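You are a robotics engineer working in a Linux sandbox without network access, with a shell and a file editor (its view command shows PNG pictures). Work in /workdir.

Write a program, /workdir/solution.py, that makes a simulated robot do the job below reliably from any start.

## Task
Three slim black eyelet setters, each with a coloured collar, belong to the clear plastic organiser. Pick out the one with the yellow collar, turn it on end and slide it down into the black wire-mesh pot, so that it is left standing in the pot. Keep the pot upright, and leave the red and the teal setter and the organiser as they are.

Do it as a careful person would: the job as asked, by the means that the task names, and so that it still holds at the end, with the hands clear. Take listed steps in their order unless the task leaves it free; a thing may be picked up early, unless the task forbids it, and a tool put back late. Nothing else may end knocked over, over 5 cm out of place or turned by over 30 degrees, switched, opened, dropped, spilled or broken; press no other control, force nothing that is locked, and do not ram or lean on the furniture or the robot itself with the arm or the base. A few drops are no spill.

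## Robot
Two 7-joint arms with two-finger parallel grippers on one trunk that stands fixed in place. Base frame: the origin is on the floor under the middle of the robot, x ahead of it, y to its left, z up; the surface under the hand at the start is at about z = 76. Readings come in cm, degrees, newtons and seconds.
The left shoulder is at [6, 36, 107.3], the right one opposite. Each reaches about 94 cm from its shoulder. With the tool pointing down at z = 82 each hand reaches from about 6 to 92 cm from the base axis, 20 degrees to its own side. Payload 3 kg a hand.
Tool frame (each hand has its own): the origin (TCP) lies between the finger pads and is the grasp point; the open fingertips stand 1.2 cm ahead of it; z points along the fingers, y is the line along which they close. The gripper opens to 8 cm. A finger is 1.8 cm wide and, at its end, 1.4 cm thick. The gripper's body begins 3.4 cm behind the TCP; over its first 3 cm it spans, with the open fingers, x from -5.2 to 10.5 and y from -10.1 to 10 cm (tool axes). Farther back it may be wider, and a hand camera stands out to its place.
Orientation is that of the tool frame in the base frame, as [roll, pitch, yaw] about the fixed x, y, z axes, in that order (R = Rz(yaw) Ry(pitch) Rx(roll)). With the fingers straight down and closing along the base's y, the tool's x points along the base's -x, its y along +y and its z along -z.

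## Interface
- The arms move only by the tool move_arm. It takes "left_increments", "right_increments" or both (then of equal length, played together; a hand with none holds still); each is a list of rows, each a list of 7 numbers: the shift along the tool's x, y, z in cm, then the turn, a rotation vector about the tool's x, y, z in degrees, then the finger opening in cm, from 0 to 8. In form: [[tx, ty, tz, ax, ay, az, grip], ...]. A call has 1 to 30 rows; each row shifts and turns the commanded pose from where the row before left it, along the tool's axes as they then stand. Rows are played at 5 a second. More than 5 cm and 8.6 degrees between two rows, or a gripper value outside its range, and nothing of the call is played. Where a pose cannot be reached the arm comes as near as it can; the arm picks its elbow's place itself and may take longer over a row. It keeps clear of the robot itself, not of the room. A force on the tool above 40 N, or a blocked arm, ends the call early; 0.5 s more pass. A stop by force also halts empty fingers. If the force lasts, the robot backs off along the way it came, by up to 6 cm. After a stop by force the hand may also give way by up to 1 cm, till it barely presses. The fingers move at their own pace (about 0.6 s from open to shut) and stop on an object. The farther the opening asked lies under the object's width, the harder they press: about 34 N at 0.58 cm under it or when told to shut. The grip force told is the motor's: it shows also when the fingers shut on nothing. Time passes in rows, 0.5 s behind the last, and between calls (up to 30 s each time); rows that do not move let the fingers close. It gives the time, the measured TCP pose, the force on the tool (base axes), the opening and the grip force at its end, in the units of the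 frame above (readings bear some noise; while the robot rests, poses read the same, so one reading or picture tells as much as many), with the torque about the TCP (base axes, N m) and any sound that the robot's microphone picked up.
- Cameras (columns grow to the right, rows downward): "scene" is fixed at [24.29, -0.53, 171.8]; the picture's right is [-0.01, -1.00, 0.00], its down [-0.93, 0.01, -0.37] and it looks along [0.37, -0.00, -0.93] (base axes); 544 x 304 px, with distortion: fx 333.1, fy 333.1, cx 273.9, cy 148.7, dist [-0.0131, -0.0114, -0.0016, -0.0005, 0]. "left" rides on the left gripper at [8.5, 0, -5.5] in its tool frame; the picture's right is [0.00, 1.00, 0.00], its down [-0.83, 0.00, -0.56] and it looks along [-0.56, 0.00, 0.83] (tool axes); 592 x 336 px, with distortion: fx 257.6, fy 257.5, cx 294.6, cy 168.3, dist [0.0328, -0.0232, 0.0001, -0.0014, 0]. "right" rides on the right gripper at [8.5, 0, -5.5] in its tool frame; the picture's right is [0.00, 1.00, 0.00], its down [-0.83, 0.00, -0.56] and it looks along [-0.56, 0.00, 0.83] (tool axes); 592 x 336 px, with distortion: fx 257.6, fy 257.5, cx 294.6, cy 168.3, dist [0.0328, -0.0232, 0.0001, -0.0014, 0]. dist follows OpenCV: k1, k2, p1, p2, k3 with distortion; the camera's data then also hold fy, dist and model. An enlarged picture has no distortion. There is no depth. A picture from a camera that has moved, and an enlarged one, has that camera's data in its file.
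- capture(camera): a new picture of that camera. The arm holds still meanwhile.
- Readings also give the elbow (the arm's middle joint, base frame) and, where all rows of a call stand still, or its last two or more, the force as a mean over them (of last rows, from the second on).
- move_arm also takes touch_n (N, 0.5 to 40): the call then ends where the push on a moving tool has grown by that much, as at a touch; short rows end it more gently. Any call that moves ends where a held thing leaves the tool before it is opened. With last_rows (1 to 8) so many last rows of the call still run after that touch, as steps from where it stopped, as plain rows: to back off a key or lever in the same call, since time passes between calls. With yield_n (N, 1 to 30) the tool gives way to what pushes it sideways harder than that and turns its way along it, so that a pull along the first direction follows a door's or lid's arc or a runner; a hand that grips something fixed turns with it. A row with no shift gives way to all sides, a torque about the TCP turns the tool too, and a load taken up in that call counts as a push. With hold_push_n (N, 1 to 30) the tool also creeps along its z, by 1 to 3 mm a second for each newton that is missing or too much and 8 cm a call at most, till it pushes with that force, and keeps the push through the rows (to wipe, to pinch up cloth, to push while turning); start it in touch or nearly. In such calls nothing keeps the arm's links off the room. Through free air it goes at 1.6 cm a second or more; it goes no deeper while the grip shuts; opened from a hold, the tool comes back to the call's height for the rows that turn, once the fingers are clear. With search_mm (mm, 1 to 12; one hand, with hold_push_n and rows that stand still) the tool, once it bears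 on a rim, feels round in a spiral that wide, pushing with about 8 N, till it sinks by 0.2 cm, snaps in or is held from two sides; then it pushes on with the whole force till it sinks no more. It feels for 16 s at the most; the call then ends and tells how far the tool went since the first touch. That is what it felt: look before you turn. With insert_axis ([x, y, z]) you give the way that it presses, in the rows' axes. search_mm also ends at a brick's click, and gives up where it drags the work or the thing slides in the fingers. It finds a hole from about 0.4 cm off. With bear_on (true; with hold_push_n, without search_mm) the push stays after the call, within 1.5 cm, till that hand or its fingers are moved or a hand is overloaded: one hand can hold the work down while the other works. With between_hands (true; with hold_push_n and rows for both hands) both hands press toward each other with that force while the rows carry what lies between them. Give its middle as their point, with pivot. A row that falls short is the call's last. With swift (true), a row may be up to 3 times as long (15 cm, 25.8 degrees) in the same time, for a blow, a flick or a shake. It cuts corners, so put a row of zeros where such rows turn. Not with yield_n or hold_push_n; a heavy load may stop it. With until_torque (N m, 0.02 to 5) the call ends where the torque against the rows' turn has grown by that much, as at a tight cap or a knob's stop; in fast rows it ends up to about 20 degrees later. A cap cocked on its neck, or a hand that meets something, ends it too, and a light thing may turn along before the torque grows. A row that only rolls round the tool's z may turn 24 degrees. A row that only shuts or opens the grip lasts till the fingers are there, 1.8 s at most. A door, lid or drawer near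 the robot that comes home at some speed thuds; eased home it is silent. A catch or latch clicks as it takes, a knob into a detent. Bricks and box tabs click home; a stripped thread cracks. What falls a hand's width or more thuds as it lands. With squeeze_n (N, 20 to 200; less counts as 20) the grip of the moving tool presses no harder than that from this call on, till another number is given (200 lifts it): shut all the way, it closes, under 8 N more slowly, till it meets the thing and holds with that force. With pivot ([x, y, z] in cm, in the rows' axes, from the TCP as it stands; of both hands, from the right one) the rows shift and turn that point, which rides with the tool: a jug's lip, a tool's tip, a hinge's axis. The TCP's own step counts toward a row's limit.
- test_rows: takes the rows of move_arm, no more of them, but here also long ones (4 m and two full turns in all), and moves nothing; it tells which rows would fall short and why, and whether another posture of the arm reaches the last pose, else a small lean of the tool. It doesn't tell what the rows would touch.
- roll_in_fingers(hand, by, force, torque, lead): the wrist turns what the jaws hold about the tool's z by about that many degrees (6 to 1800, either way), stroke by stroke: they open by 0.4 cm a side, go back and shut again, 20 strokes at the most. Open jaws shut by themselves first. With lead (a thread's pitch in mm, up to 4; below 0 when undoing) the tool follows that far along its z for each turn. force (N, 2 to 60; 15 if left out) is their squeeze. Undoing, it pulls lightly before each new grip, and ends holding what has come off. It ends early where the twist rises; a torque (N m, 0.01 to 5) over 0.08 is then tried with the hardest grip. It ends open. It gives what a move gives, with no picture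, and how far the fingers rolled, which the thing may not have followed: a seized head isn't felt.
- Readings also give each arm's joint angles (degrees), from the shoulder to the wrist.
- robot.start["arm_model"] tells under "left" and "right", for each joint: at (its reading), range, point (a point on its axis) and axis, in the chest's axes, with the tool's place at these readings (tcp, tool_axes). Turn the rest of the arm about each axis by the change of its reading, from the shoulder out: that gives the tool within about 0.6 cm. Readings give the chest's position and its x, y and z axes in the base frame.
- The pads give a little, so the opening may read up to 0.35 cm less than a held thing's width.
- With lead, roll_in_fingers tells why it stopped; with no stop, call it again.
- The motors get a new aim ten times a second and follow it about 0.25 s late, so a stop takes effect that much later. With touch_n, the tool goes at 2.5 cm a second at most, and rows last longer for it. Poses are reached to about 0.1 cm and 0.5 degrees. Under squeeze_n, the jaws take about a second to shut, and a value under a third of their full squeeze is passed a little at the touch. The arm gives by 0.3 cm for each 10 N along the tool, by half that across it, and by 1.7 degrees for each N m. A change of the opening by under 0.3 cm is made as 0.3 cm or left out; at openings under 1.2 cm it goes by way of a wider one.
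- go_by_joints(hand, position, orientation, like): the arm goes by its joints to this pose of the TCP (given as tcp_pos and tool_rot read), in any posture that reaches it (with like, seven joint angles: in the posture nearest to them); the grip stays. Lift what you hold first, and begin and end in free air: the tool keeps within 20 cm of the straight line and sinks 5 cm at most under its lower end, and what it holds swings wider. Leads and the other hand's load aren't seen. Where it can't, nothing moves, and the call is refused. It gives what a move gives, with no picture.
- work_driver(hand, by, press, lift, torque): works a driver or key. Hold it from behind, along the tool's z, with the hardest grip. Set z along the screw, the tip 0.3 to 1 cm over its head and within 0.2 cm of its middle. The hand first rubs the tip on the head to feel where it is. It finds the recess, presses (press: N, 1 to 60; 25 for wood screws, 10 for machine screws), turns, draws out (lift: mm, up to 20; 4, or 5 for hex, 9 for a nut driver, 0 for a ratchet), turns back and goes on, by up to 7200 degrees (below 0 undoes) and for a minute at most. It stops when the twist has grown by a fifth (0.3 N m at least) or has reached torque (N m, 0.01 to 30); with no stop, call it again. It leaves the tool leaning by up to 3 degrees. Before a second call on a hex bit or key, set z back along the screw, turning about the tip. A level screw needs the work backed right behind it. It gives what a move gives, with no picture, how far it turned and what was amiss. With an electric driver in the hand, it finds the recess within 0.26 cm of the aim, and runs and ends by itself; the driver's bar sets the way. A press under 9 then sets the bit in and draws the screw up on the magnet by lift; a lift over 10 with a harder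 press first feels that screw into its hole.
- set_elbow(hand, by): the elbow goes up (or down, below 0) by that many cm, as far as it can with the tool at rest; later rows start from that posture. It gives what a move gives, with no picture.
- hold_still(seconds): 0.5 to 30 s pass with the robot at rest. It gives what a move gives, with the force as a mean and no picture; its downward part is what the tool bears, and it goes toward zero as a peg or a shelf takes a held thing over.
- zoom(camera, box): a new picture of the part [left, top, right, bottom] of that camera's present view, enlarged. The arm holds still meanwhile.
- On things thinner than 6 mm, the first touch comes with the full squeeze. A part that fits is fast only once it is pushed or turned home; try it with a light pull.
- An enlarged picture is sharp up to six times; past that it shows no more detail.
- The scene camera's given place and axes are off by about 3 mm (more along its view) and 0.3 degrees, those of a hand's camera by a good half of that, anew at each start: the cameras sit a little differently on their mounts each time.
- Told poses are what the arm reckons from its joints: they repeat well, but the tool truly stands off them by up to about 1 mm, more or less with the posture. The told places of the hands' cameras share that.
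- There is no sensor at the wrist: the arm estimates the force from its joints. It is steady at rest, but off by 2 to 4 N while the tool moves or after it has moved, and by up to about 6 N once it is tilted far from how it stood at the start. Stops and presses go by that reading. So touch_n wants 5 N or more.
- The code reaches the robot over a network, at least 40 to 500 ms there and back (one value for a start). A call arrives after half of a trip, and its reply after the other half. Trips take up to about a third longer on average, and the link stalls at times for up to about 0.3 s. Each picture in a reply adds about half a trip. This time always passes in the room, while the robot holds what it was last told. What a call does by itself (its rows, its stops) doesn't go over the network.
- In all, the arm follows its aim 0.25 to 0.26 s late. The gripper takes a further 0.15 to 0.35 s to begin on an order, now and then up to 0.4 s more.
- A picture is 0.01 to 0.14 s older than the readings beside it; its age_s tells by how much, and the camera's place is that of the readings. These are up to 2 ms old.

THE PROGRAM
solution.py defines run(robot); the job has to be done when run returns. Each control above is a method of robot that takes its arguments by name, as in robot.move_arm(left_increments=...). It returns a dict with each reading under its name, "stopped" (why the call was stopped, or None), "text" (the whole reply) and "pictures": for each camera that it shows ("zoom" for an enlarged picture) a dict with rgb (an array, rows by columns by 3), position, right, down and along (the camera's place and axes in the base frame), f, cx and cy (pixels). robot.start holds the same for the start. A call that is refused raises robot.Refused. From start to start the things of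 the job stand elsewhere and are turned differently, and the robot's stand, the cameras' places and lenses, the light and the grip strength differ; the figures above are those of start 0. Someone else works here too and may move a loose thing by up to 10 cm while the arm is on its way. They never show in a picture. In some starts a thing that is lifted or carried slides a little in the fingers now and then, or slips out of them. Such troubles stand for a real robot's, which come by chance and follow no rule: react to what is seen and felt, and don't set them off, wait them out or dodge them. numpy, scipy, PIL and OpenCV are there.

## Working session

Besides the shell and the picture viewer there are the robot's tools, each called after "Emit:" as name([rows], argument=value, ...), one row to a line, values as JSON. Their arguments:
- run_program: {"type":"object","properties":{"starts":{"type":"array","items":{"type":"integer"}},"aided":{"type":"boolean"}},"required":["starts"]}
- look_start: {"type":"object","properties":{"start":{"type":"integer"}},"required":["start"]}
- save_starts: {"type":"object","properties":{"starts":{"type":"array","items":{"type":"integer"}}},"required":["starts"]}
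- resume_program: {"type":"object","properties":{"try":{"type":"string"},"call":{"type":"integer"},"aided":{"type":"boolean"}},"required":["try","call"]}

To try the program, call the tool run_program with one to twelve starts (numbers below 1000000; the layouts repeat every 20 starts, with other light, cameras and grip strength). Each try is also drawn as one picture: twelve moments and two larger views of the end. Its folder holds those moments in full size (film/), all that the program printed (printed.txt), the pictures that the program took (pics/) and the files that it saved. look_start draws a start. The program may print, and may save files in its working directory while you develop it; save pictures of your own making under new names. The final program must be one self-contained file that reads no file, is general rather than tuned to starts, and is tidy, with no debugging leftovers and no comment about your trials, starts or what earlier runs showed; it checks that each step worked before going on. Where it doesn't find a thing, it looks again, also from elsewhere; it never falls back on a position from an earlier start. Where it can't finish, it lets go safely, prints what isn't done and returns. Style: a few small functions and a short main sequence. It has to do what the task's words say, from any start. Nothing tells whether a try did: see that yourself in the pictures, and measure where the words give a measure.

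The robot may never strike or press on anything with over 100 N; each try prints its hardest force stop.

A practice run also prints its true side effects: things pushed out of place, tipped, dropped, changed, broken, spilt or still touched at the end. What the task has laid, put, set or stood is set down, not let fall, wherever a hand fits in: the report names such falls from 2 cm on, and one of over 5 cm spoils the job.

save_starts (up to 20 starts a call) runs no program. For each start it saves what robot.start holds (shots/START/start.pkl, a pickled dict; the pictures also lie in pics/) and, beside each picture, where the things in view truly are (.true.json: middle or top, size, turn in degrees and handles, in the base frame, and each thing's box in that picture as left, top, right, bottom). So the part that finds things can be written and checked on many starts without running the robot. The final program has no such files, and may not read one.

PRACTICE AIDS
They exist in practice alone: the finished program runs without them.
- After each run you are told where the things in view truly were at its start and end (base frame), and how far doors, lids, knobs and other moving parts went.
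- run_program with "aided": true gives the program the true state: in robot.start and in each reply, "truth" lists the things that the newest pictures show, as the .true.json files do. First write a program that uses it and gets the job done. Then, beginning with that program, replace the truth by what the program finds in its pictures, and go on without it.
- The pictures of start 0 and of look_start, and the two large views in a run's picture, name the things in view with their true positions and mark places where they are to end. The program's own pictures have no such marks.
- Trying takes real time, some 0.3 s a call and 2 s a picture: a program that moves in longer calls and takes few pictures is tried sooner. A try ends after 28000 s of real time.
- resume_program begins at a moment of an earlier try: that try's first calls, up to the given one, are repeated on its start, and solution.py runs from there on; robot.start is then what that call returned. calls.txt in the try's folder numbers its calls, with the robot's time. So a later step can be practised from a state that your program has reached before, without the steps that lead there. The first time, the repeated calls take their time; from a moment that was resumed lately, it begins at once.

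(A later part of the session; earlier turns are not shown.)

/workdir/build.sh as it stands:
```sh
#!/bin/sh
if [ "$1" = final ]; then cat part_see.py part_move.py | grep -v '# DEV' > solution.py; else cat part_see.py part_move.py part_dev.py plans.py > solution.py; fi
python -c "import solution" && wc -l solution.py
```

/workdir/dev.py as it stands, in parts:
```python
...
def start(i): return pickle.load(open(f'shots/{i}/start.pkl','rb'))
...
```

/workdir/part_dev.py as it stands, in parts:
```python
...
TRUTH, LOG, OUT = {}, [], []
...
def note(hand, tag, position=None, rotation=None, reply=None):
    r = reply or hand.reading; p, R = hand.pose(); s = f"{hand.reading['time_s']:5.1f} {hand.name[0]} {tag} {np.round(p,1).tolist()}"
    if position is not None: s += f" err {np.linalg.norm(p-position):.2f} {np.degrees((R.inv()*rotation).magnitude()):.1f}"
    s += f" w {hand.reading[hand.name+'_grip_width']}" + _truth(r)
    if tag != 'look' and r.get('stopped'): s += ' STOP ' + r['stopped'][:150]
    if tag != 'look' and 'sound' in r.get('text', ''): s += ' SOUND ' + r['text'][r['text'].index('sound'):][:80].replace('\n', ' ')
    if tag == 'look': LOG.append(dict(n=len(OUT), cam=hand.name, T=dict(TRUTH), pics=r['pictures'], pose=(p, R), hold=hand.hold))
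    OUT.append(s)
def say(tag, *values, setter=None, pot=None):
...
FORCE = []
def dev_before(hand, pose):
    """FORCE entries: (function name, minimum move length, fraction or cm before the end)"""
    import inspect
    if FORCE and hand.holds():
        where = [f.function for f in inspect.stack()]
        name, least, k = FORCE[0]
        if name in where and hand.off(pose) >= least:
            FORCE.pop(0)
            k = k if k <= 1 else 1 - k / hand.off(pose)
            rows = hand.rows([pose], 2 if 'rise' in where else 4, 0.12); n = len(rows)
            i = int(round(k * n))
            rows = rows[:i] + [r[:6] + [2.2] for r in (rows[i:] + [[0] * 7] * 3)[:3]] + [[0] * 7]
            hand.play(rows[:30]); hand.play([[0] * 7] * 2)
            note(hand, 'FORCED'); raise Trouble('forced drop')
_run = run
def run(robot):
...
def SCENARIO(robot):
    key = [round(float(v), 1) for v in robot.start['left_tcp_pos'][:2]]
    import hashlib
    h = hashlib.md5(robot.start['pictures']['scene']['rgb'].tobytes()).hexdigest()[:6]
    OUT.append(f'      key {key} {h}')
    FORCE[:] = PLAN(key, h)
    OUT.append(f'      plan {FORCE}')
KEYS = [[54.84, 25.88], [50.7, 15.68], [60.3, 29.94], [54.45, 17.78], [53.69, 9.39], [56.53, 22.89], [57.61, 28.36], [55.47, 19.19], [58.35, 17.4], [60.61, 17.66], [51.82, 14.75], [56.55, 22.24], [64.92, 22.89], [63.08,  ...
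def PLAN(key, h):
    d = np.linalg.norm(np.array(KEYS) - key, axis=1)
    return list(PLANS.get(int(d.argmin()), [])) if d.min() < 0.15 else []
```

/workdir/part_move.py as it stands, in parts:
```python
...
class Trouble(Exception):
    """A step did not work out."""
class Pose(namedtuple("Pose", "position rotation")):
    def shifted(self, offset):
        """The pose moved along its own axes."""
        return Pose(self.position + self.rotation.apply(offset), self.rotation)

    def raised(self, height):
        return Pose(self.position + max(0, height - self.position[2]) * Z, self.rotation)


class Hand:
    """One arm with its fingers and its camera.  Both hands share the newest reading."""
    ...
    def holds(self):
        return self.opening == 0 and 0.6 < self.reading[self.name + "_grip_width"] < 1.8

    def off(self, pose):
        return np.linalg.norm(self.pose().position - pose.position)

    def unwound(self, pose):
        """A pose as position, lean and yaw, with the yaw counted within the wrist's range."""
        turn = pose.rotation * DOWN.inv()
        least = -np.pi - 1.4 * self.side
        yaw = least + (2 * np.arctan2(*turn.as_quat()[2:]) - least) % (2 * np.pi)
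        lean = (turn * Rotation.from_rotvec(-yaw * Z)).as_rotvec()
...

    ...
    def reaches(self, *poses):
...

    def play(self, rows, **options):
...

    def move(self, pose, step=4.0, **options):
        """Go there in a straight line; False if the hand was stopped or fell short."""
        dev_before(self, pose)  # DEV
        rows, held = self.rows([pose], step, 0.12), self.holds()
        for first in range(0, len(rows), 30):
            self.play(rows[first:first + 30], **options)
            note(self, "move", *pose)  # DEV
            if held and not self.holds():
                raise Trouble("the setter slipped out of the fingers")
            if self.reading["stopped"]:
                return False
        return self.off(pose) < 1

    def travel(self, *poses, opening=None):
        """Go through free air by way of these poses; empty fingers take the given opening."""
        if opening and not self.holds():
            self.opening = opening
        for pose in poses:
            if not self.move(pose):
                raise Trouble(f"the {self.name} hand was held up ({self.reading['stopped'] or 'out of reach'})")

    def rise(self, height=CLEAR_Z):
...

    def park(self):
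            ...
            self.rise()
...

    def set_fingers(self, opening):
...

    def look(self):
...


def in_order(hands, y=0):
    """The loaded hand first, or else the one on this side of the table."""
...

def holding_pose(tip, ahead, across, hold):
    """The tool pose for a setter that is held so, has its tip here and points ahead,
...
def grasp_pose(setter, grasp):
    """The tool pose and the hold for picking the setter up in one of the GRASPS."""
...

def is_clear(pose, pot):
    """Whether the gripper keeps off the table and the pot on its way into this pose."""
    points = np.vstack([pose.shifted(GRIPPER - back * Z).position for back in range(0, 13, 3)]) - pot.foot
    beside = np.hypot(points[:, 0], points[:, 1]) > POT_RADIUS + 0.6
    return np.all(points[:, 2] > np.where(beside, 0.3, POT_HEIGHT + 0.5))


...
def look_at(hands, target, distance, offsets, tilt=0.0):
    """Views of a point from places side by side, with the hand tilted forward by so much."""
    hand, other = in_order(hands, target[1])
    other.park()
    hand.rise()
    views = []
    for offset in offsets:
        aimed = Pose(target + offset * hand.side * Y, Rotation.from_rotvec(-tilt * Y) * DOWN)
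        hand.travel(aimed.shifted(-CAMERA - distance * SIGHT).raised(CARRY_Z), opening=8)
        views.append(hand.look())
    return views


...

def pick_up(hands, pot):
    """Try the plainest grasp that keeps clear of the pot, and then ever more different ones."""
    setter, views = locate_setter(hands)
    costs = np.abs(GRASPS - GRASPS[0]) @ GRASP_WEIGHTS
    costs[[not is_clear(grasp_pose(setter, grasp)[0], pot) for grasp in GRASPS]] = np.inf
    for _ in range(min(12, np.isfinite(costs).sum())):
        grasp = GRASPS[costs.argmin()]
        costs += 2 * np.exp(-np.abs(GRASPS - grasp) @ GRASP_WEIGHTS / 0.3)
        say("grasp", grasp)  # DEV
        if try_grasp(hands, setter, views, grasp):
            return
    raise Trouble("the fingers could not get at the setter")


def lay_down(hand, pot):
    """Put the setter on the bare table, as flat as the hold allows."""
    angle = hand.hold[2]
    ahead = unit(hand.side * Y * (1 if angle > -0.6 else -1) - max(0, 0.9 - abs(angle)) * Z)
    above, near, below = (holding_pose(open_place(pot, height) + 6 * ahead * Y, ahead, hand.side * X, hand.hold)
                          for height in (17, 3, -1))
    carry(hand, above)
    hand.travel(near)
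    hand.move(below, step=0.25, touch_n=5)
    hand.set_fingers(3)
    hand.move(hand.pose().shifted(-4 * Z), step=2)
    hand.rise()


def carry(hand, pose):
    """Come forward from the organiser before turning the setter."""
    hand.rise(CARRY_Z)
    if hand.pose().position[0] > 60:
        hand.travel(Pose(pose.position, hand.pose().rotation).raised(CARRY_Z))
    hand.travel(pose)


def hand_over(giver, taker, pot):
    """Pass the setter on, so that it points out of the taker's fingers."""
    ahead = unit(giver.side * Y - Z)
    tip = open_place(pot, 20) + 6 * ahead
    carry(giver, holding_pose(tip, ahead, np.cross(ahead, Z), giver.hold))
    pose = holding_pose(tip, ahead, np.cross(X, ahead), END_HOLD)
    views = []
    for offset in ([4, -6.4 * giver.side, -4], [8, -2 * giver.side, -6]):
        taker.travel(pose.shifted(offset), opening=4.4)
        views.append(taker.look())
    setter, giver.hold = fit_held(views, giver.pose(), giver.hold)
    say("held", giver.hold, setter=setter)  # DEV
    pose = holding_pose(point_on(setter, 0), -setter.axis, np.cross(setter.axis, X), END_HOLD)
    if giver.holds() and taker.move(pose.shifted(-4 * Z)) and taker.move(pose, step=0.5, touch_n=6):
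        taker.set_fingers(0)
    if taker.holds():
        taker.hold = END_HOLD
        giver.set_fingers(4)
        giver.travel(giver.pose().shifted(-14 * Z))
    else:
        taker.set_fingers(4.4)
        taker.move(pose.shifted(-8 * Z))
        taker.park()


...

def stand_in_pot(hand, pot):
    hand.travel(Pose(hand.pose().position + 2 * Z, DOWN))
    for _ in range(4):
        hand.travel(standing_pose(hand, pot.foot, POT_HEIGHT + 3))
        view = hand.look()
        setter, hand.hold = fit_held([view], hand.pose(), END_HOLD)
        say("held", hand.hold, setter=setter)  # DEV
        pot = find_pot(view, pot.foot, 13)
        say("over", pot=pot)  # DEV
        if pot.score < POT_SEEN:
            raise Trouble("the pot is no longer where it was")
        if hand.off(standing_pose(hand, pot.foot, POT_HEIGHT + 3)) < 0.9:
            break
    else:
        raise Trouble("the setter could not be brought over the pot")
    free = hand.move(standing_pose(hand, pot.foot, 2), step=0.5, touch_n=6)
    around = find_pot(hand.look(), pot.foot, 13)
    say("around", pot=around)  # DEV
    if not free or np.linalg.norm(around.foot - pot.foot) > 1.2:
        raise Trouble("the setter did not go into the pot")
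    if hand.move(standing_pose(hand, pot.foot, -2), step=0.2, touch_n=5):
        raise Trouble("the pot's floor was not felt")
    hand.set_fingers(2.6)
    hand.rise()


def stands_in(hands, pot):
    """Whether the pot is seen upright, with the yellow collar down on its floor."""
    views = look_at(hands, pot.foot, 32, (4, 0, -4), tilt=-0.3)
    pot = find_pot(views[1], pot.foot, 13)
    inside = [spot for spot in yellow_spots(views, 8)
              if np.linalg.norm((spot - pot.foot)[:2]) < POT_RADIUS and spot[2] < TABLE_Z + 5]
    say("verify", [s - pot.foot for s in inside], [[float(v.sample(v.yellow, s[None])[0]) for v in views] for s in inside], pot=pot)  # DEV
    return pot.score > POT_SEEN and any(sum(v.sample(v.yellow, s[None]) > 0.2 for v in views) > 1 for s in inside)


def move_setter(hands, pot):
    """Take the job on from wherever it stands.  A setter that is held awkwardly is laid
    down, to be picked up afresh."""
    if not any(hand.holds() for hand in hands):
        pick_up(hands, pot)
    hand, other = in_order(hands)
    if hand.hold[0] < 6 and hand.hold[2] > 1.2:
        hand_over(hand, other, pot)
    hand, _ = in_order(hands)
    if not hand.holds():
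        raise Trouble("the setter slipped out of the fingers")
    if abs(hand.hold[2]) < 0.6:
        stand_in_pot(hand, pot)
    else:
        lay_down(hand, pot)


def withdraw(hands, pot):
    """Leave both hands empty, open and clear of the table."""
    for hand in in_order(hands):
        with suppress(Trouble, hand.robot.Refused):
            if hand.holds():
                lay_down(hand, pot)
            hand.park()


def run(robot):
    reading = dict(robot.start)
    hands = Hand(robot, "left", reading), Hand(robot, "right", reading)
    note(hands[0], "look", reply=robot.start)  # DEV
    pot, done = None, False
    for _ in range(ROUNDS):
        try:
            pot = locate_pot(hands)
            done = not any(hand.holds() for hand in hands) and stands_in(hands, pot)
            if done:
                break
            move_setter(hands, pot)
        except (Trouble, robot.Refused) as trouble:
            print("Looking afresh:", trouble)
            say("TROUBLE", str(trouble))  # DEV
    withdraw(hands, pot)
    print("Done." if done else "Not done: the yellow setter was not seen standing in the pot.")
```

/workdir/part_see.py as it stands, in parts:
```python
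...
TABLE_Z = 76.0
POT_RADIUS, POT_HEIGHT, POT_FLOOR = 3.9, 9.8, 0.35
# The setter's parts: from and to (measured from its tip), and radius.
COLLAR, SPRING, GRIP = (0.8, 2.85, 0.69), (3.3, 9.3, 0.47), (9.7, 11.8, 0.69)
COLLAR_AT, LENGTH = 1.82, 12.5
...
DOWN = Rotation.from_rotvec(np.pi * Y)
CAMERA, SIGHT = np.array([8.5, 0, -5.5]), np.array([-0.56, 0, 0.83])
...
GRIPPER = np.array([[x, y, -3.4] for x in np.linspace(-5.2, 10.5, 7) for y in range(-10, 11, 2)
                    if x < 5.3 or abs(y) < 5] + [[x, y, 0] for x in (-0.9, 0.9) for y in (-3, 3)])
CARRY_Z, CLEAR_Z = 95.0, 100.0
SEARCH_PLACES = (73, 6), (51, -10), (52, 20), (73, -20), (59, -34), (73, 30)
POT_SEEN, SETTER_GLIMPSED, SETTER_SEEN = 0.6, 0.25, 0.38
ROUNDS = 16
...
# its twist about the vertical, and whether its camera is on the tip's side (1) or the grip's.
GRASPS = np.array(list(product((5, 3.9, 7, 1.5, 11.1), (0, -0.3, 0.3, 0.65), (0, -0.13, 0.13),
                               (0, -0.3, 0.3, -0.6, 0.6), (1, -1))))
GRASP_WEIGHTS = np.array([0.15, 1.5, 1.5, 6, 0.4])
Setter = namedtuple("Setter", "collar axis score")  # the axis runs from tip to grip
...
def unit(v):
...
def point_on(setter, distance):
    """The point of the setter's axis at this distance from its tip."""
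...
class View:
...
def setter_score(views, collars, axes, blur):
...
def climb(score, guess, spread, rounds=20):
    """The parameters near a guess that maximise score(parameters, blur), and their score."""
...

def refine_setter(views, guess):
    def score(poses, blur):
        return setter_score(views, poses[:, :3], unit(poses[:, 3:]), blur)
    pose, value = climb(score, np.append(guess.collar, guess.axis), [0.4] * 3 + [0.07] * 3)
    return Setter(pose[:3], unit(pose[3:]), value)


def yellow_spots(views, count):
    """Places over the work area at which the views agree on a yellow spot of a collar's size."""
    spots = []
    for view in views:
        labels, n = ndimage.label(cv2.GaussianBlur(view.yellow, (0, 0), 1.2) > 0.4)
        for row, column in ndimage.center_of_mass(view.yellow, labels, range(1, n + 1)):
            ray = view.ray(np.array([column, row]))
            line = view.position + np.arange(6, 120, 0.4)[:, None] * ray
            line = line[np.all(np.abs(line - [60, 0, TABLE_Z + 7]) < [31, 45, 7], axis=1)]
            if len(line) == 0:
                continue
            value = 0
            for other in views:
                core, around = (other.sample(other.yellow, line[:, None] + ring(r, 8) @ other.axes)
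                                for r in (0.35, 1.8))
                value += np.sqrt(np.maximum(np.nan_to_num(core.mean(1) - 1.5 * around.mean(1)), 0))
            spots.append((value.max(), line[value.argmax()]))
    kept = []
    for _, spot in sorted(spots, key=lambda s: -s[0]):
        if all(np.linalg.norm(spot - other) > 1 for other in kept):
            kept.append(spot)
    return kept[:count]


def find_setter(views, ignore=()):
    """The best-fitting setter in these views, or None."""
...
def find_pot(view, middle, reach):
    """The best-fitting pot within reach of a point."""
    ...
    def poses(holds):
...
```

```bash
cd /workdir && cat > plans.py <<'E'
PLANS = {}
def _run(robot):
    reading = dict(robot.start)
    hands = Hand(robot, "left", reading), Hand(robot, "right", reading)
    hand = hands[0]
    def truth():
        hand.look()
        c = np.array(TRUTH['yellow eyelet setter']['centre']); a = unit(np.array(TRUTH['yellow setter grip']['axis']))
        return Setter(c - (4.65 - COLLAR_AT) * a, a, 1)
    def org(): return [TRUTH[k]['centre'] for k in ('bead organiser', 'red eyelet setter', 'teal eyelet setter') if k in TRUTH]
    for roll, opening, dist in ((0.33, 2.0, 5), (0.33, 3.0, 5), (0.45, 2.0, 5), (0.45, 3.0, 5), (0.27, 2.0, 5), (0.33, 2.4, 1.8)):
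        s = truth()
        pose, _ = grasp_pose(s, (dist, 0, roll, 0, 1))
        if pose.rotation.apply(Z)[0] < 0: pose, _ = grasp_pose(s, (dist, 0, -roll, 0, 1))
        hand.travel(pose.shifted(-8 * Z).raised(93), pose.shifted(-4 * Z), opening=opening)
        hand.move(pose, step=0.2, touch_n=5)
        short = hand.off(pose); f = reading['left_ft_force']
        hand.set_fingers(0); w = reading['left_grip_width']; short2 = hand.off(pose)
        z0 = hand.pose().position[2]
        try: hand.move(hand.pose().raised(z0 + 2.5), step=1)
        except Trouble: pass
        ok = hand.holds(); s2 = truth()
        print(roll, opening, dist, 'short', round(short, 2), round(short2, 2), f, 'w', w, ok, np.round(s2.collar - s.collar, 1), np.round(s2.axis, 2), org())
        if ok: hand.move(Pose(hand.pose().position - 2.2 * Z, hand.pose().rotation), step=0.5)
        hand.set_fingers(2.0); hand.rise(93)
E
./build.sh
```

```text
696 solution.py
```

Emit:
resume_program(try="009_start0", call=24, aided=true)

```text
start 0: the program crashed; ended at 41 s after 0 calls; force stops 0; side effects: none; picture: runs/010_start0/film.png
truly, at the start (base frame, cm): yellow eyelet setter middle [81.5, 6.2, 84.0], turned -90.0 degrees; tool pot middle [51.1, -4.7, 80.9], turned -84.0 degrees; setting mat middle [68.0, -23.5, 76.1], turned -89.0 degrees; eyelet pot lid middle [64.9, -1.1, 78.8], turned -90.0 degrees; torn envelope middle [64.7, 21.0, 78.2], turned -90.0 degrees; green button middle [64.9, 23.2, 77.4], turned -70.0 degrees; gem jar lid middle [62.9, 15.3, 78.2], turned -90.0 degrees; maroon button middle [66.0, 23.1, 77.4], turned -70.0 degrees; purple gem jar middle [64.2, 15.3, 78.2], turned -90.0 degrees; eyelet pot middle [64.7, -1.1, 77.5], turned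 -90.0 degrees; brad box middle [65.0, 21.2, 76.7], turned -90.0 degrees; topaz gem jar middle [66.2, 15.3, 78.2], turned -90.0 degrees; amber gem jar middle [68.2, 15.3, 78.2], turned -90.0 degrees; eyelet dish middle [70.0, -43.0, 77.2], turned -90.0 degrees; red eyelet setter middle [82.4, 20.8, 84.2], turned -90.0 degrees; pewter flower snap box middle [70.5, -1.2, 77.3], turned -90.0 degrees
truly, at the end (base frame, cm): yellow eyelet setter middle [79.0, 6.3, 81.9], turned 180.0 degrees; tool pot middle [51.1, -4.7, 80.9], turned -84.0 degrees; yellow setter grip middle [79.0, 1.8, 81.9], slid to -0.0 (shut 0.0, open 4.0); black star snap box middle [76.2, 4.5, 79.0], turned -90.0 degrees; eyelet pot lid middle [64.9, -1.1, 78.8], turned -90.0 degrees; bronze flower snap box middle [73.3, 4.5, 77.3], turned -90.0 degrees; pewter flower snap box middle [70.4, -1.2, 77.3], turned -90.0 degrees; moonstone envelope middle [74.8, -1.0, 77.7], turned -90.0 degrees; organiser lid middle [85.1, 9.9, 85.3], turned to 144.6 degrees (shut 0.0, open 144.0); gold star snap box middle [65.6, 4.5, 77.3], turned -91.0 degrees; bead organiser middle [70.0, 10.0, 78.7], turned -90.0 degrees; beaded wire middle [72.4, 9.9, 76.5], turned -91.0 degrees; large clear cabochon middle [69.9, 10.1, 76.3], turned -90.0 degrees; teal setter grip middle [80.5, 16.5, 83.3], slid to -0.0 (shut 0.0, open 4.0); honey cabochon middle [74.3, 10.2, 76.3], turned -90.0 degrees; tan peg charm middle [73.9, 12.2, 76.3], turned -172.0 degrees
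truly, parts that move: teal setter grip slides from 0 (shut) to 40 (open) mm: -0 at the start, -0 to -0 on the way, -0 at the end; red setter grip slides from 0 (shut) to 40 (open) mm: -0 at the start, -0 to -0 on the way, -0 at the end; yellow setter grip slides from 0 (shut) to 40 (open) mm: -0 at the start, -0 to -0 on the way, -0 at the end; organiser lid turns from 0 (shut) to 144 (open) degrees: 144.1 at the start, 144.1 to 144.6 on the way, 144.6 at the end
Traceback (most recent call last):
  File "solution.py", line 657, in run
    SCENARIO(robot)
    ~~~~~~~~^^^^^^^
  File "solution.py", line 664, in SCENARIO
    h = hashlib.md5(robot.start['pictures']['scene']['rgb'].tobytes()).hexdigest()[:6]
                    ~~~~~~~~~~~~~~~~~~~~~~~^^^^^^^^^
KeyError: 'scene'
```

```bash
cd /workdir && python - <<'E'
s=open('part_dev.py').read()
s=s.replace("""    import hashlib
    h = hashlib.md5(robot.start['pictures']['scene']['rgb'].tobytes()).hexdigest()[:6]
    OUT.append(f'      key {key} {h}')
    FORCE[:] = PLAN(key, h)
""","    FORCE[:] = PLAN(key)\n").replace("def PLAN(key, h)","def PLAN(key)")
open('part_dev.py','w').write(s)
E
./build.sh
```

```text
693 solution.py
```

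Emit:
resume_program(try="009_start0", call=24, aided=true)

```text
start 0: the program ran to its end; ended at 128 s after 55 calls; force stops 0; side effects: none; picture: runs/011_start0/film.png
truly, at the start (base frame, cm): yellow eyelet setter middle [81.5, 6.2, 84.0], turned -90.0 degrees; tool pot middle [51.1, -4.7, 80.9], turned -84.0 degrees; setting mat middle [68.0, -23.5, 76.1], turned -89.0 degrees; eyelet pot lid middle [64.9, -1.1, 78.8], turned -90.0 degrees; torn envelope middle [64.7, 21.0, 78.2], turned -90.0 degrees; green button middle [64.9, 23.2, 77.4], turned -70.0 degrees; gem jar lid middle [62.9, 15.3, 78.2], turned -90.0 degrees; maroon button middle [66.0, 23.1, 77.4], turned -70.0 degrees; purple gem jar middle [64.2, 15.3, 78.2], turned -90.0 degrees; eyelet pot middle [64.7, -1.1, 77.5], turned -90.0 degrees; brad box middle [65.0, 21.2, 76.7], turned -90.0 degrees; topaz gem jar middle [66.2, 15.3, 78.2], turned -90.0 degrees; amber gem jar middle [68.2, 15.3, 78.2], turned -90.0 degrees; eyelet dish middle [70.0, -43.0, 77.2], turned -90.0 degrees; red eyelet setter middle [82.4, 20.8, 84.2], turned -90.0 degrees; pewter flower snap box middle [70.5, -1.2, 77.3], turned -90.0 degrees
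truly, at the end (base frame, cm): yellow eyelet setter middle [79.0, 6.2, 81.9], turned 180.0 degrees; tool pot middle [51.1, -4.7, 80.9], turned -84.0 degrees; organiser lid middle [85.1, 9.9, 85.3], turned to 144.9 degrees (shut 0.0, open 144.0); teal eyelet setter middle [84.3, 17.3, 85.7], turned 99.0 degrees; teal setter grip middle [80.5, 16.4, 83.3], slid to -0.0 (shut 0.0, open 4.0); yellow setter grip middle [78.9, 1.7, 81.9], slid to -0.0 (shut 0.0, open 4.0); red eyelet setter middle [82.3, 20.8, 84.1], turned -90.0 degrees; red setter grip middle [86.0, 20.8, 86.7], slid to -0.0 (shut 0.0, open 4.0); black star snap box middle [76.3, 4.3, 79.0], turned -90.0 degrees; navy gem jar middle [74.2, 15.2, 78.2], turned -90.0 degrees; dark bead bag middle [76.4, 15.5, 78.4], turned -90.0 degrees; beaded wire middle [72.3, 9.9, 76.5], turned -91.0 degrees; rose gem jar middle [72.2, 15.2, 78.2], turned -90.0 degrees; bronze flower snap box middle [73.3, 4.4, 77.3], turned -90.0 degrees; bead organiser middle [70.0, 10.0, 78.7], turned -90.0 degrees; mauve gem jar middle [70.2, 15.3, 78.2], turned -90.0 degrees
truly, parts that move: yellow setter grip slides from 0 (shut) to 40 (open) mm: -0 at the start, -0 to -0 on the way, -0 at the end; organiser lid turns from 0 (shut) to 144 (open) degrees: 144.6 at the start, 144.6 to 144.9 on the way, 144.9 at the end; teal setter grip slides from 0 (shut) to 40 (open) mm: -0 at the start, -0 to -0 on the way, -0 at the end; red setter grip slides from 0 (shut) to 40 (open) mm: -0 at the start, -0 to -0 on the way, -0 at the end
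0.33 2.0 5 short 0.99 0.94 [0.2, -1.2, 0.7] w 0.0 False [ 0.   0.  -0.1] [-0.01 -1.    0.  ] [[70.0, 10.0, 78.7], [84.3, 17.3, 85.8]]
0.33 3.0 5 short 1.27 1.22 [-1.1, 0.3, 1.8] w 0.0 False [0. 0. 0.] [-0.01 -1.    0.  ] [[70.0, 10.0, 78.7], [82.3, 20.8, 84.2], [84.3, 17.3, 85.8]]
0.45 2.0 5 short 1.42 1.32 [-1.9, 0.3, 2.5] w 0.0 False [0. 0. 0.] [-0.01 -1.    0.  ] [[70.0, 10.0, 78.7], [82.3, 20.8, 84.2], [84.3, 17.3, 85.8]]
0.45 3.0 5 short 1.71 1.65 [-1.8, -0.2, 1.6] w 0.0 False [0. 0. 0.] [-0.01 -1.    0.  ] [[70.0, 10.0, 78.7], [82.3, 20.8, 84.2], [84.3, 17.3, 85.8]]
0.27 2.0 5 short 0.92 1.03 [-1.4, -0.6, 1.6] w 0.0 False [0. 0. 0.] [-0.01 -1.    0.  ] [[70.0, 10.0, 78.7], [82.3, 20.8, 84.2], [84.3, 17.3, 85.8]]
0.33 2.4 1.8 short 0.66 0.65 [-2.4, 1.0, 1.0] w 1.23 True [0.1 0.  2.6] [-0.01 -1.    0.  ] [[70.0, 10.0, 78.7], [82.3, 20.8, 84.1], [84.3, 17.3, 85.7]]
```

```bash
cd /workdir && python - <<'E'
import re
s=open('part_see.py').read()
s=s.replace('''GRASPS = np.array(list(product((5, 3.9, 7, 1.5, 11.1), (0, -0.3, 0.3, 0.65), (0, -0.13, 0.13),
                               (0, -0.3, 0.3, -0.6, 0.6), (1, -1))))''','''GRASPS = np.array(list(product((5, 7, 1.5, 11.1), (0, -0.3, 0.3, 0.65), (0, -0.14, 0.14, -0.28, 0.28),
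                               (0, -0.3, 0.3, -0.6, 0.6), (1, -1))))''')
s=s.replace('''np.abs(line - [60, 0, TABLE_Z + 7]) < [31, 45, 7]''','''np.abs(line - [60, -2, TABLE_Z + 7]) < [31, 40, 7]''')
s=s.replace('''    pose, value = climb(score, np.append(guess.collar, guess.axis), [0.4] * 3 + [0.07] * 3)
''','''    pose, spread = np.append(guess.collar, guess.axis), np.repeat([0.4, 0.07], 3)
    if all(point_on(guess, end)[2] < TABLE_Z + 2 for end in (0, LENGTH)):
        pose[2::3], spread[2::3] = (TABLE_Z + COLLAR[2], 0), 0
    pose, value = climb(score, pose, spread)
''').replace('''def refine_setter(views, guess):
''','''def refine_setter(views, guess):
    """The best fit near a guess; a setter close to the table is taken to lie on it."""
''')
open('part_see.py','w').write(s)

s=open('part_move.py').read()
s=s.replace('''    def move(self, pose, step=4.0, **options):''','''    def move(self, pose, step=4.0, turn=0.12, **options):''').replace('''self.rows([pose], step, 0.12), self.holds()''','''self.rows([pose], step, turn), self.holds()''').replace("dev_before(self, pose)  # DEV","dev_before(self, pose, step, turn, options)  # DEV")
s=s.replace('''    def travel(self, *poses, opening=None):
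        """Go through free air by way of these poses; empty fingers take the given opening."""
        if opening and not self.holds():
            self.opening = opening
''','''    def travel(self, *poses):
        """Go through free air by way of these poses."""
''')
a=s.index('def is_clear'); b=s.index('def lay_down')
s=s[:a]+'''class Table:
    """What is known of the table: the pot, the setter as it lay in the organiser's lid, and
    the grasps that have failed on it since it was last held."""

    def __init__(self):
        self.pot, self.in_lid, self.failed = None, None, []

    def organiser_top(self, points):
        """The height of the organiser, or of its sloping lid, under these points; 0 beside it."""
        tip, uphill = point_on(self.in_lid, 0), unit(self.in_lid.axis * (X + Y))
        behind, left = (points - tip) @ uphill, (points - tip) @ np.cross(Z, uphill)
        top = TABLE_Z + ORGANISER_HEIGHT + LID_SLOPE * np.maximum(behind - 2, 0)
        return np.where((behind > -ORGANISER_DEPTH) & (np.abs(left - 3.8) < ORGANISER_WIDTH / 2), top, 0)

    def is_clear(self, pose):
        """Whether the gripper keeps off the table, pot and organiser on its way into this pose."""
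        points = np.vstack([pose.shifted(GRIPPER - back * Z).position for back in range(0, 13, 3)])
        over_pot = np.linalg.norm((points - self.pot.foot)[:, :2], axis=1) < POT_RADIUS + 0.6
        ground = np.maximum(TABLE_Z + POT_HEIGHT * over_pot, self.organiser_top(points))
        return np.all(points[:, 2] > ground + 0.3)

    def open_place(self, height):
        """A point over the bare front of the table, well away from the organiser and the pot."""
        y = max(self.pot.foot[1] + 24, 4) if self.pot.foot[1] < 3 else self.pot.foot[1] - 24
        return np.array([np.clip(self.in_lid.collar[0] - 33, 42, 50), y, TABLE_Z + height])


# ---------------------------------------------------------------- the steps

def look_at(hands, target, distance, stances):
    """Views of a point; each stance is an offset to the hand's own side and a tilt forward."""
    hand, other = in_order(hands, target[1])
    other.park()
    hand.rise()
    hand.opening = 0 if hand.holds() else 8
    views = []
    for offset, tilt in stances:
        aimed = Pose(target + offset * hand.side * Y, Rotation.from_rotvec(-tilt * Y) * DOWN)
        hand.move(aimed.shifted(-CAMERA - distance * SIGHT).raised(CARRY_Z))
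        views.append(hand.look())
    return views


def survey(hands, place):
    return look_at(hands, np.array([*place, TABLE_Z]), 43, ((8, 0), (-8, 0)))


def locate_pot(hands):
    for place in sorted(SEARCH_PLACES):
        pot = max((find_pot(view, view.position + 17 * X, 26) for view in survey(hands, place)),
                  key=lambda fit: fit.score)
        say("pot?", pot=pot)  # DEV
        if pot.score > POT_SEEN:
            return pot
    raise Trouble("no upright pot was found")


def locate_setter(hands):
    """Search the table and look closely at each likely place.  Gives the setter and its views."""
    tried = []
    for place in SEARCH_PLACES:
        views = survey(hands, place)
        for _ in range(2):
            guess = find_setter(views, tried)
            say("setter?", setter=guess)  # DEV
            if guess is None or guess.score < SETTER_GLIMPSED:
                break
            tried.append(guess.collar)
            target = np.minimum(point_on(guess, 4), [85, np.inf, np.inf])
            tilt = np.clip((target[0] - 63) / 55, 0, 0.4)
            close = look_at(hands, target, 26, ((-7, tilt), (7, tilt), (7, tilt - 0.35)))
            setter = find_setter(close)
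            say("close", setter and [float(setter_score([v], setter.collar[None], setter.axis[None], 0.2)[0]) for v in close] or [], setter=setter)  # DEV
            if setter and setter.score > SETTER_SEEN:
                return setter, close
    raise Trouble("the yellow setter was not found")


def hand_for(hands, *poses):
    """A hand that can go through these poses, with the other one out of its way, or None."""
    pair = in_order(hands, poses[-1].position[1])
    for hand, other in (pair, pair[::-1]):
        other.park()
        if hand.reaches(*poses):
            return hand
    return None


def try_grasp(hands, setter, views, grasp):
    """Look once more from just above, then take the setter.  False if that does not work."""
    pose, _ = grasp_pose(setter, grasp)
    near = pose.shifted(-8 * Z)
    hand = hand_for(hands, near.raised(CARRY_Z), near, pose)
    if hand is None:
        return False
    hand.opening = opening = 2.6 + 3 * abs(grasp[3])
    hand.travel(near.raised(CARRY_Z), near)
    view = hand.look()
    setter = refine_setter(views + [view] * 3, setter)
    say("inspect", [float(setter_score([v], setter.collar[None], setter.axis[None], 0.2)[0]) for v in views + [view]], setter=setter)  # DEV
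    if setter_score([view], setter.collar[None], setter.axis[None], 0.2)[0] < SETTER_GLIMPSED:
        raise Trouble("the setter is no longer where it was")
    pose, hand.hold = grasp_pose(setter, grasp)
    hand.move(pose.shifted(-4 * Z), step=1, touch_n=6)
    hand.move(pose, step=0.25, touch_n=5)
    if hand.off(pose) < 1:
        hand.set_fingers(0)
    if hand.holds():
        hand.rise(pose.position[2] + 5)
    else:
        hand.set_fingers(opening)
        hand.move(near, step=2)
        hand.rise(CARRY_Z)
    return hand.holds()


def pick_up(hands, table):
    """Try the plainest grasp that has room, and then ones unlike those that failed."""
    setter, views = locate_setter(hands)
    table.in_lid = table.in_lid or setter
    grasps = np.array([grasp for grasp in GRASPS if table.is_clear(grasp_pose(setter, grasp)[0])])
    say("clear", len(grasps))  # DEV
    for _ in range(min(len(grasps), 8)):
        likeness = sum(np.exp(-np.abs(grasps - failed) @ GRASP_WEIGHTS / 0.3) for failed in table.failed)
        grasp = grasps[np.argmin(np.abs(grasps - GRASPS[0]) @ GRASP_WEIGHTS + 2 * likeness)]
        say("grasp", grasp)  # DEV
        if try_grasp(hands, setter, views, grasp):
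            table.failed = []
            return
        table.failed.append(grasp)
    raise Trouble("the fingers could not get at the setter")


def carry(hand, table, goal):
    """Take the setter to a pose over the bare table.  It crosses the organiser low and crosswise,
    so that it cannot fall down into one of the long compartments."""
    here = hand.pose()
    if table.organiser_top(here.position):
        yaw = hand.unwound(here)[5]
        turn = np.clip(hand.unwound(goal)[5] - yaw, -np.pi / 2, np.pi / 2) * (abs(np.cos(yaw)) > 0.7)
        crosswise = here.rotation * Rotation.from_rotvec(-turn * Z)
        hand.move(Pose(here.position - 6 * X, crosswise).raised(TABLE_Z + 13), turn=0.4, swift=True)
        hand.travel(Pose(goal.position, crosswise).raised(CARRY_Z))
    hand.rise(CARRY_Z)
    hand.travel(goal)


'''+s[b:]
a=s.index('def carry(hand, pose)'); b=s.index('def hand_over')
s=s[:a]+s[b:]
s=s.replace('def lay_down(hand, pot):','def lay_down(hand, table):').replace('''    above, near, below = (holding_pose(open_place(pot, height) + 6 * ahead * Y, ahead, hand.side * X, hand.hold)
                          for height in (17, 3, -1))
    carry(hand, above)
    hand.travel(near)
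''','''    tip = table.open_place(0) + 6 * ahead * Y
    above, near, below = (holding_pose(tip + up * Z, ahead, hand.side * X, hand.hold) for up in (18, 3, -1))
    carry(hand, table, above)
    hand.travel(near)
''')
s=s.replace('def hand_over(giver, taker, pot):','def hand_over(giver, taker, table):').replace('tip = open_place(pot, 20) + 6 * ahead','tip = table.open_place(20) + 6 * ahead').replace('carry(giver, holding_pose','carry(giver, table, holding_pose')
s=s.replace('''    views = []
    for offset in ([4, -6.4 * giver.side, -4], [8, -2 * giver.side, -6]):
        taker.travel(pose.shifted(offset), opening=4.4)''','''    taker.opening, views = 4.4, []
    for offset in ([4, -6.4 * giver.side, -4], [8, -2 * giver.side, -6]):
        taker.travel(pose.shifted(offset))''')
s=s.replace("views = look_at(hands, pot.foot, 32, (4, 0, -4), tilt=-0.3)","views = look_at(hands, pot.foot, 32, ((-4, -0.3), (0, -0.3), (4, -0.3)))")
s=s.replace('def move_setter(hands, pot):','def move_setter(hands, table):').replace('pick_up(hands, pot)','pick_up(hands, table)').replace('hand_over(hand, other, pot)','hand_over(hand, other, table)').replace('stand_in_pot(hand, pot)\n    else','stand_in_pot(hand, table.pot)\n    else').replace('lay_down(hand, pot)','lay_down(hand, table)').replace('withdraw(hands, pot)','withdraw(hands, table)')
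s=s.replace('pot, done = None, False','table, done = Table(), False').replace('            pot = locate_pot(hands)\n','            table.pot = locate_pot(hands)\n').replace('and stands_in(hands, pot)','and stands_in(hands, table.pot)').replace('move_setter(hands, pot)','move_setter(hands, table)')
open('part_move.py','w').write(s)
s=open('part_see.py').read()
s=s.replace("# The setter's parts","ORGANISER_DEPTH, ORGANISER_WIDTH, ORGANISER_HEIGHT, LID_SLOPE = 16.6, 29.6, 5.4, 0.73\n# The setter's parts")
open('part_see.py','w').write(s)

s=open('part_dev.py').read()
a=s.index('def dev_before'); b=s.index('_run = run')
s=s[:a]+'''def dev_before(hand, pose, step, turn, options):
    """FORCE entries: (function name, minimum move length, fraction or cm before the end)"""
    import inspect
    if FORCE and hand.holds():
        where = [f.function for f in inspect.stack()]
        name, least, k = FORCE[0]
        if name in where and hand.off(pose) >= least:
            FORCE.pop(0)
            k = k if k <= 1 else 1 - k / hand.off(pose)
            rows = hand.rows([pose], step, turn); n = len(rows)
            i = max(0, int(round(k * n)) - 1)
            rows = rows[:i] + [r[:6] + [2.2] for r in (rows[i:] + [[0] * 7] * 3)[:3]] + [[0] * 7]
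            hand.play(rows[:30], **options); hand.play([[0] * 7] * 2)
            note(hand, 'FORCED'); raise Trouble('forced drop')
'''+s[b:]
s=s.replace("    SCENARIO(robot)\n","    global ROUNDS\n    ROUNDS = 6\n    SCENARIO(robot)\n")
s=s.replace("""        if t['name'] == 'organiser lid': s += f" lid {t['now']}\"""","""        if t['name'] == 'bead organiser': s += f" org {t['centre'][:2]}{t['yaw']}\"""")
open('part_dev.py','w').write(s)
open('plans.py','w').write('''PLANS = {
 0: [('carry', 5, 0.0)],
 2: [('carry', 5, 0.75)],
 5: [('carry', 14, 0.15)],
 6: [('carry', 14, 0.45)],
 7: [('stand_in_pot', 14, 6)],
 8: [('stand_in_pot', 14, 11)],
 12: [('carry', 14, 0.6)],
}
''')
E
./build.sh; grep -n "table\b\|pot)" part_move.py | sed -n 1,60p | grep -n "pot)" 
```

```text
709 solution.py
5:178:        say("pot?", pot=pot)  # DEV
23:319:def stand_in_pot(hand, pot):
24:327:        say("over", pot=pot)  # DEV
25:345:def stands_in(hands, pot):
26:351:    say("verify", [s - pot.foot for s in inside], [[float(v.sample(v.yellow, s[None])[0]) for v in views] for s in inside], pot=pot)  # DEV
30:367:        stand_in_pot(hand, table.pot)
37:389:            done = not any(hand.holds() for hand in hands) and stands_in(hands, table.pot)
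```

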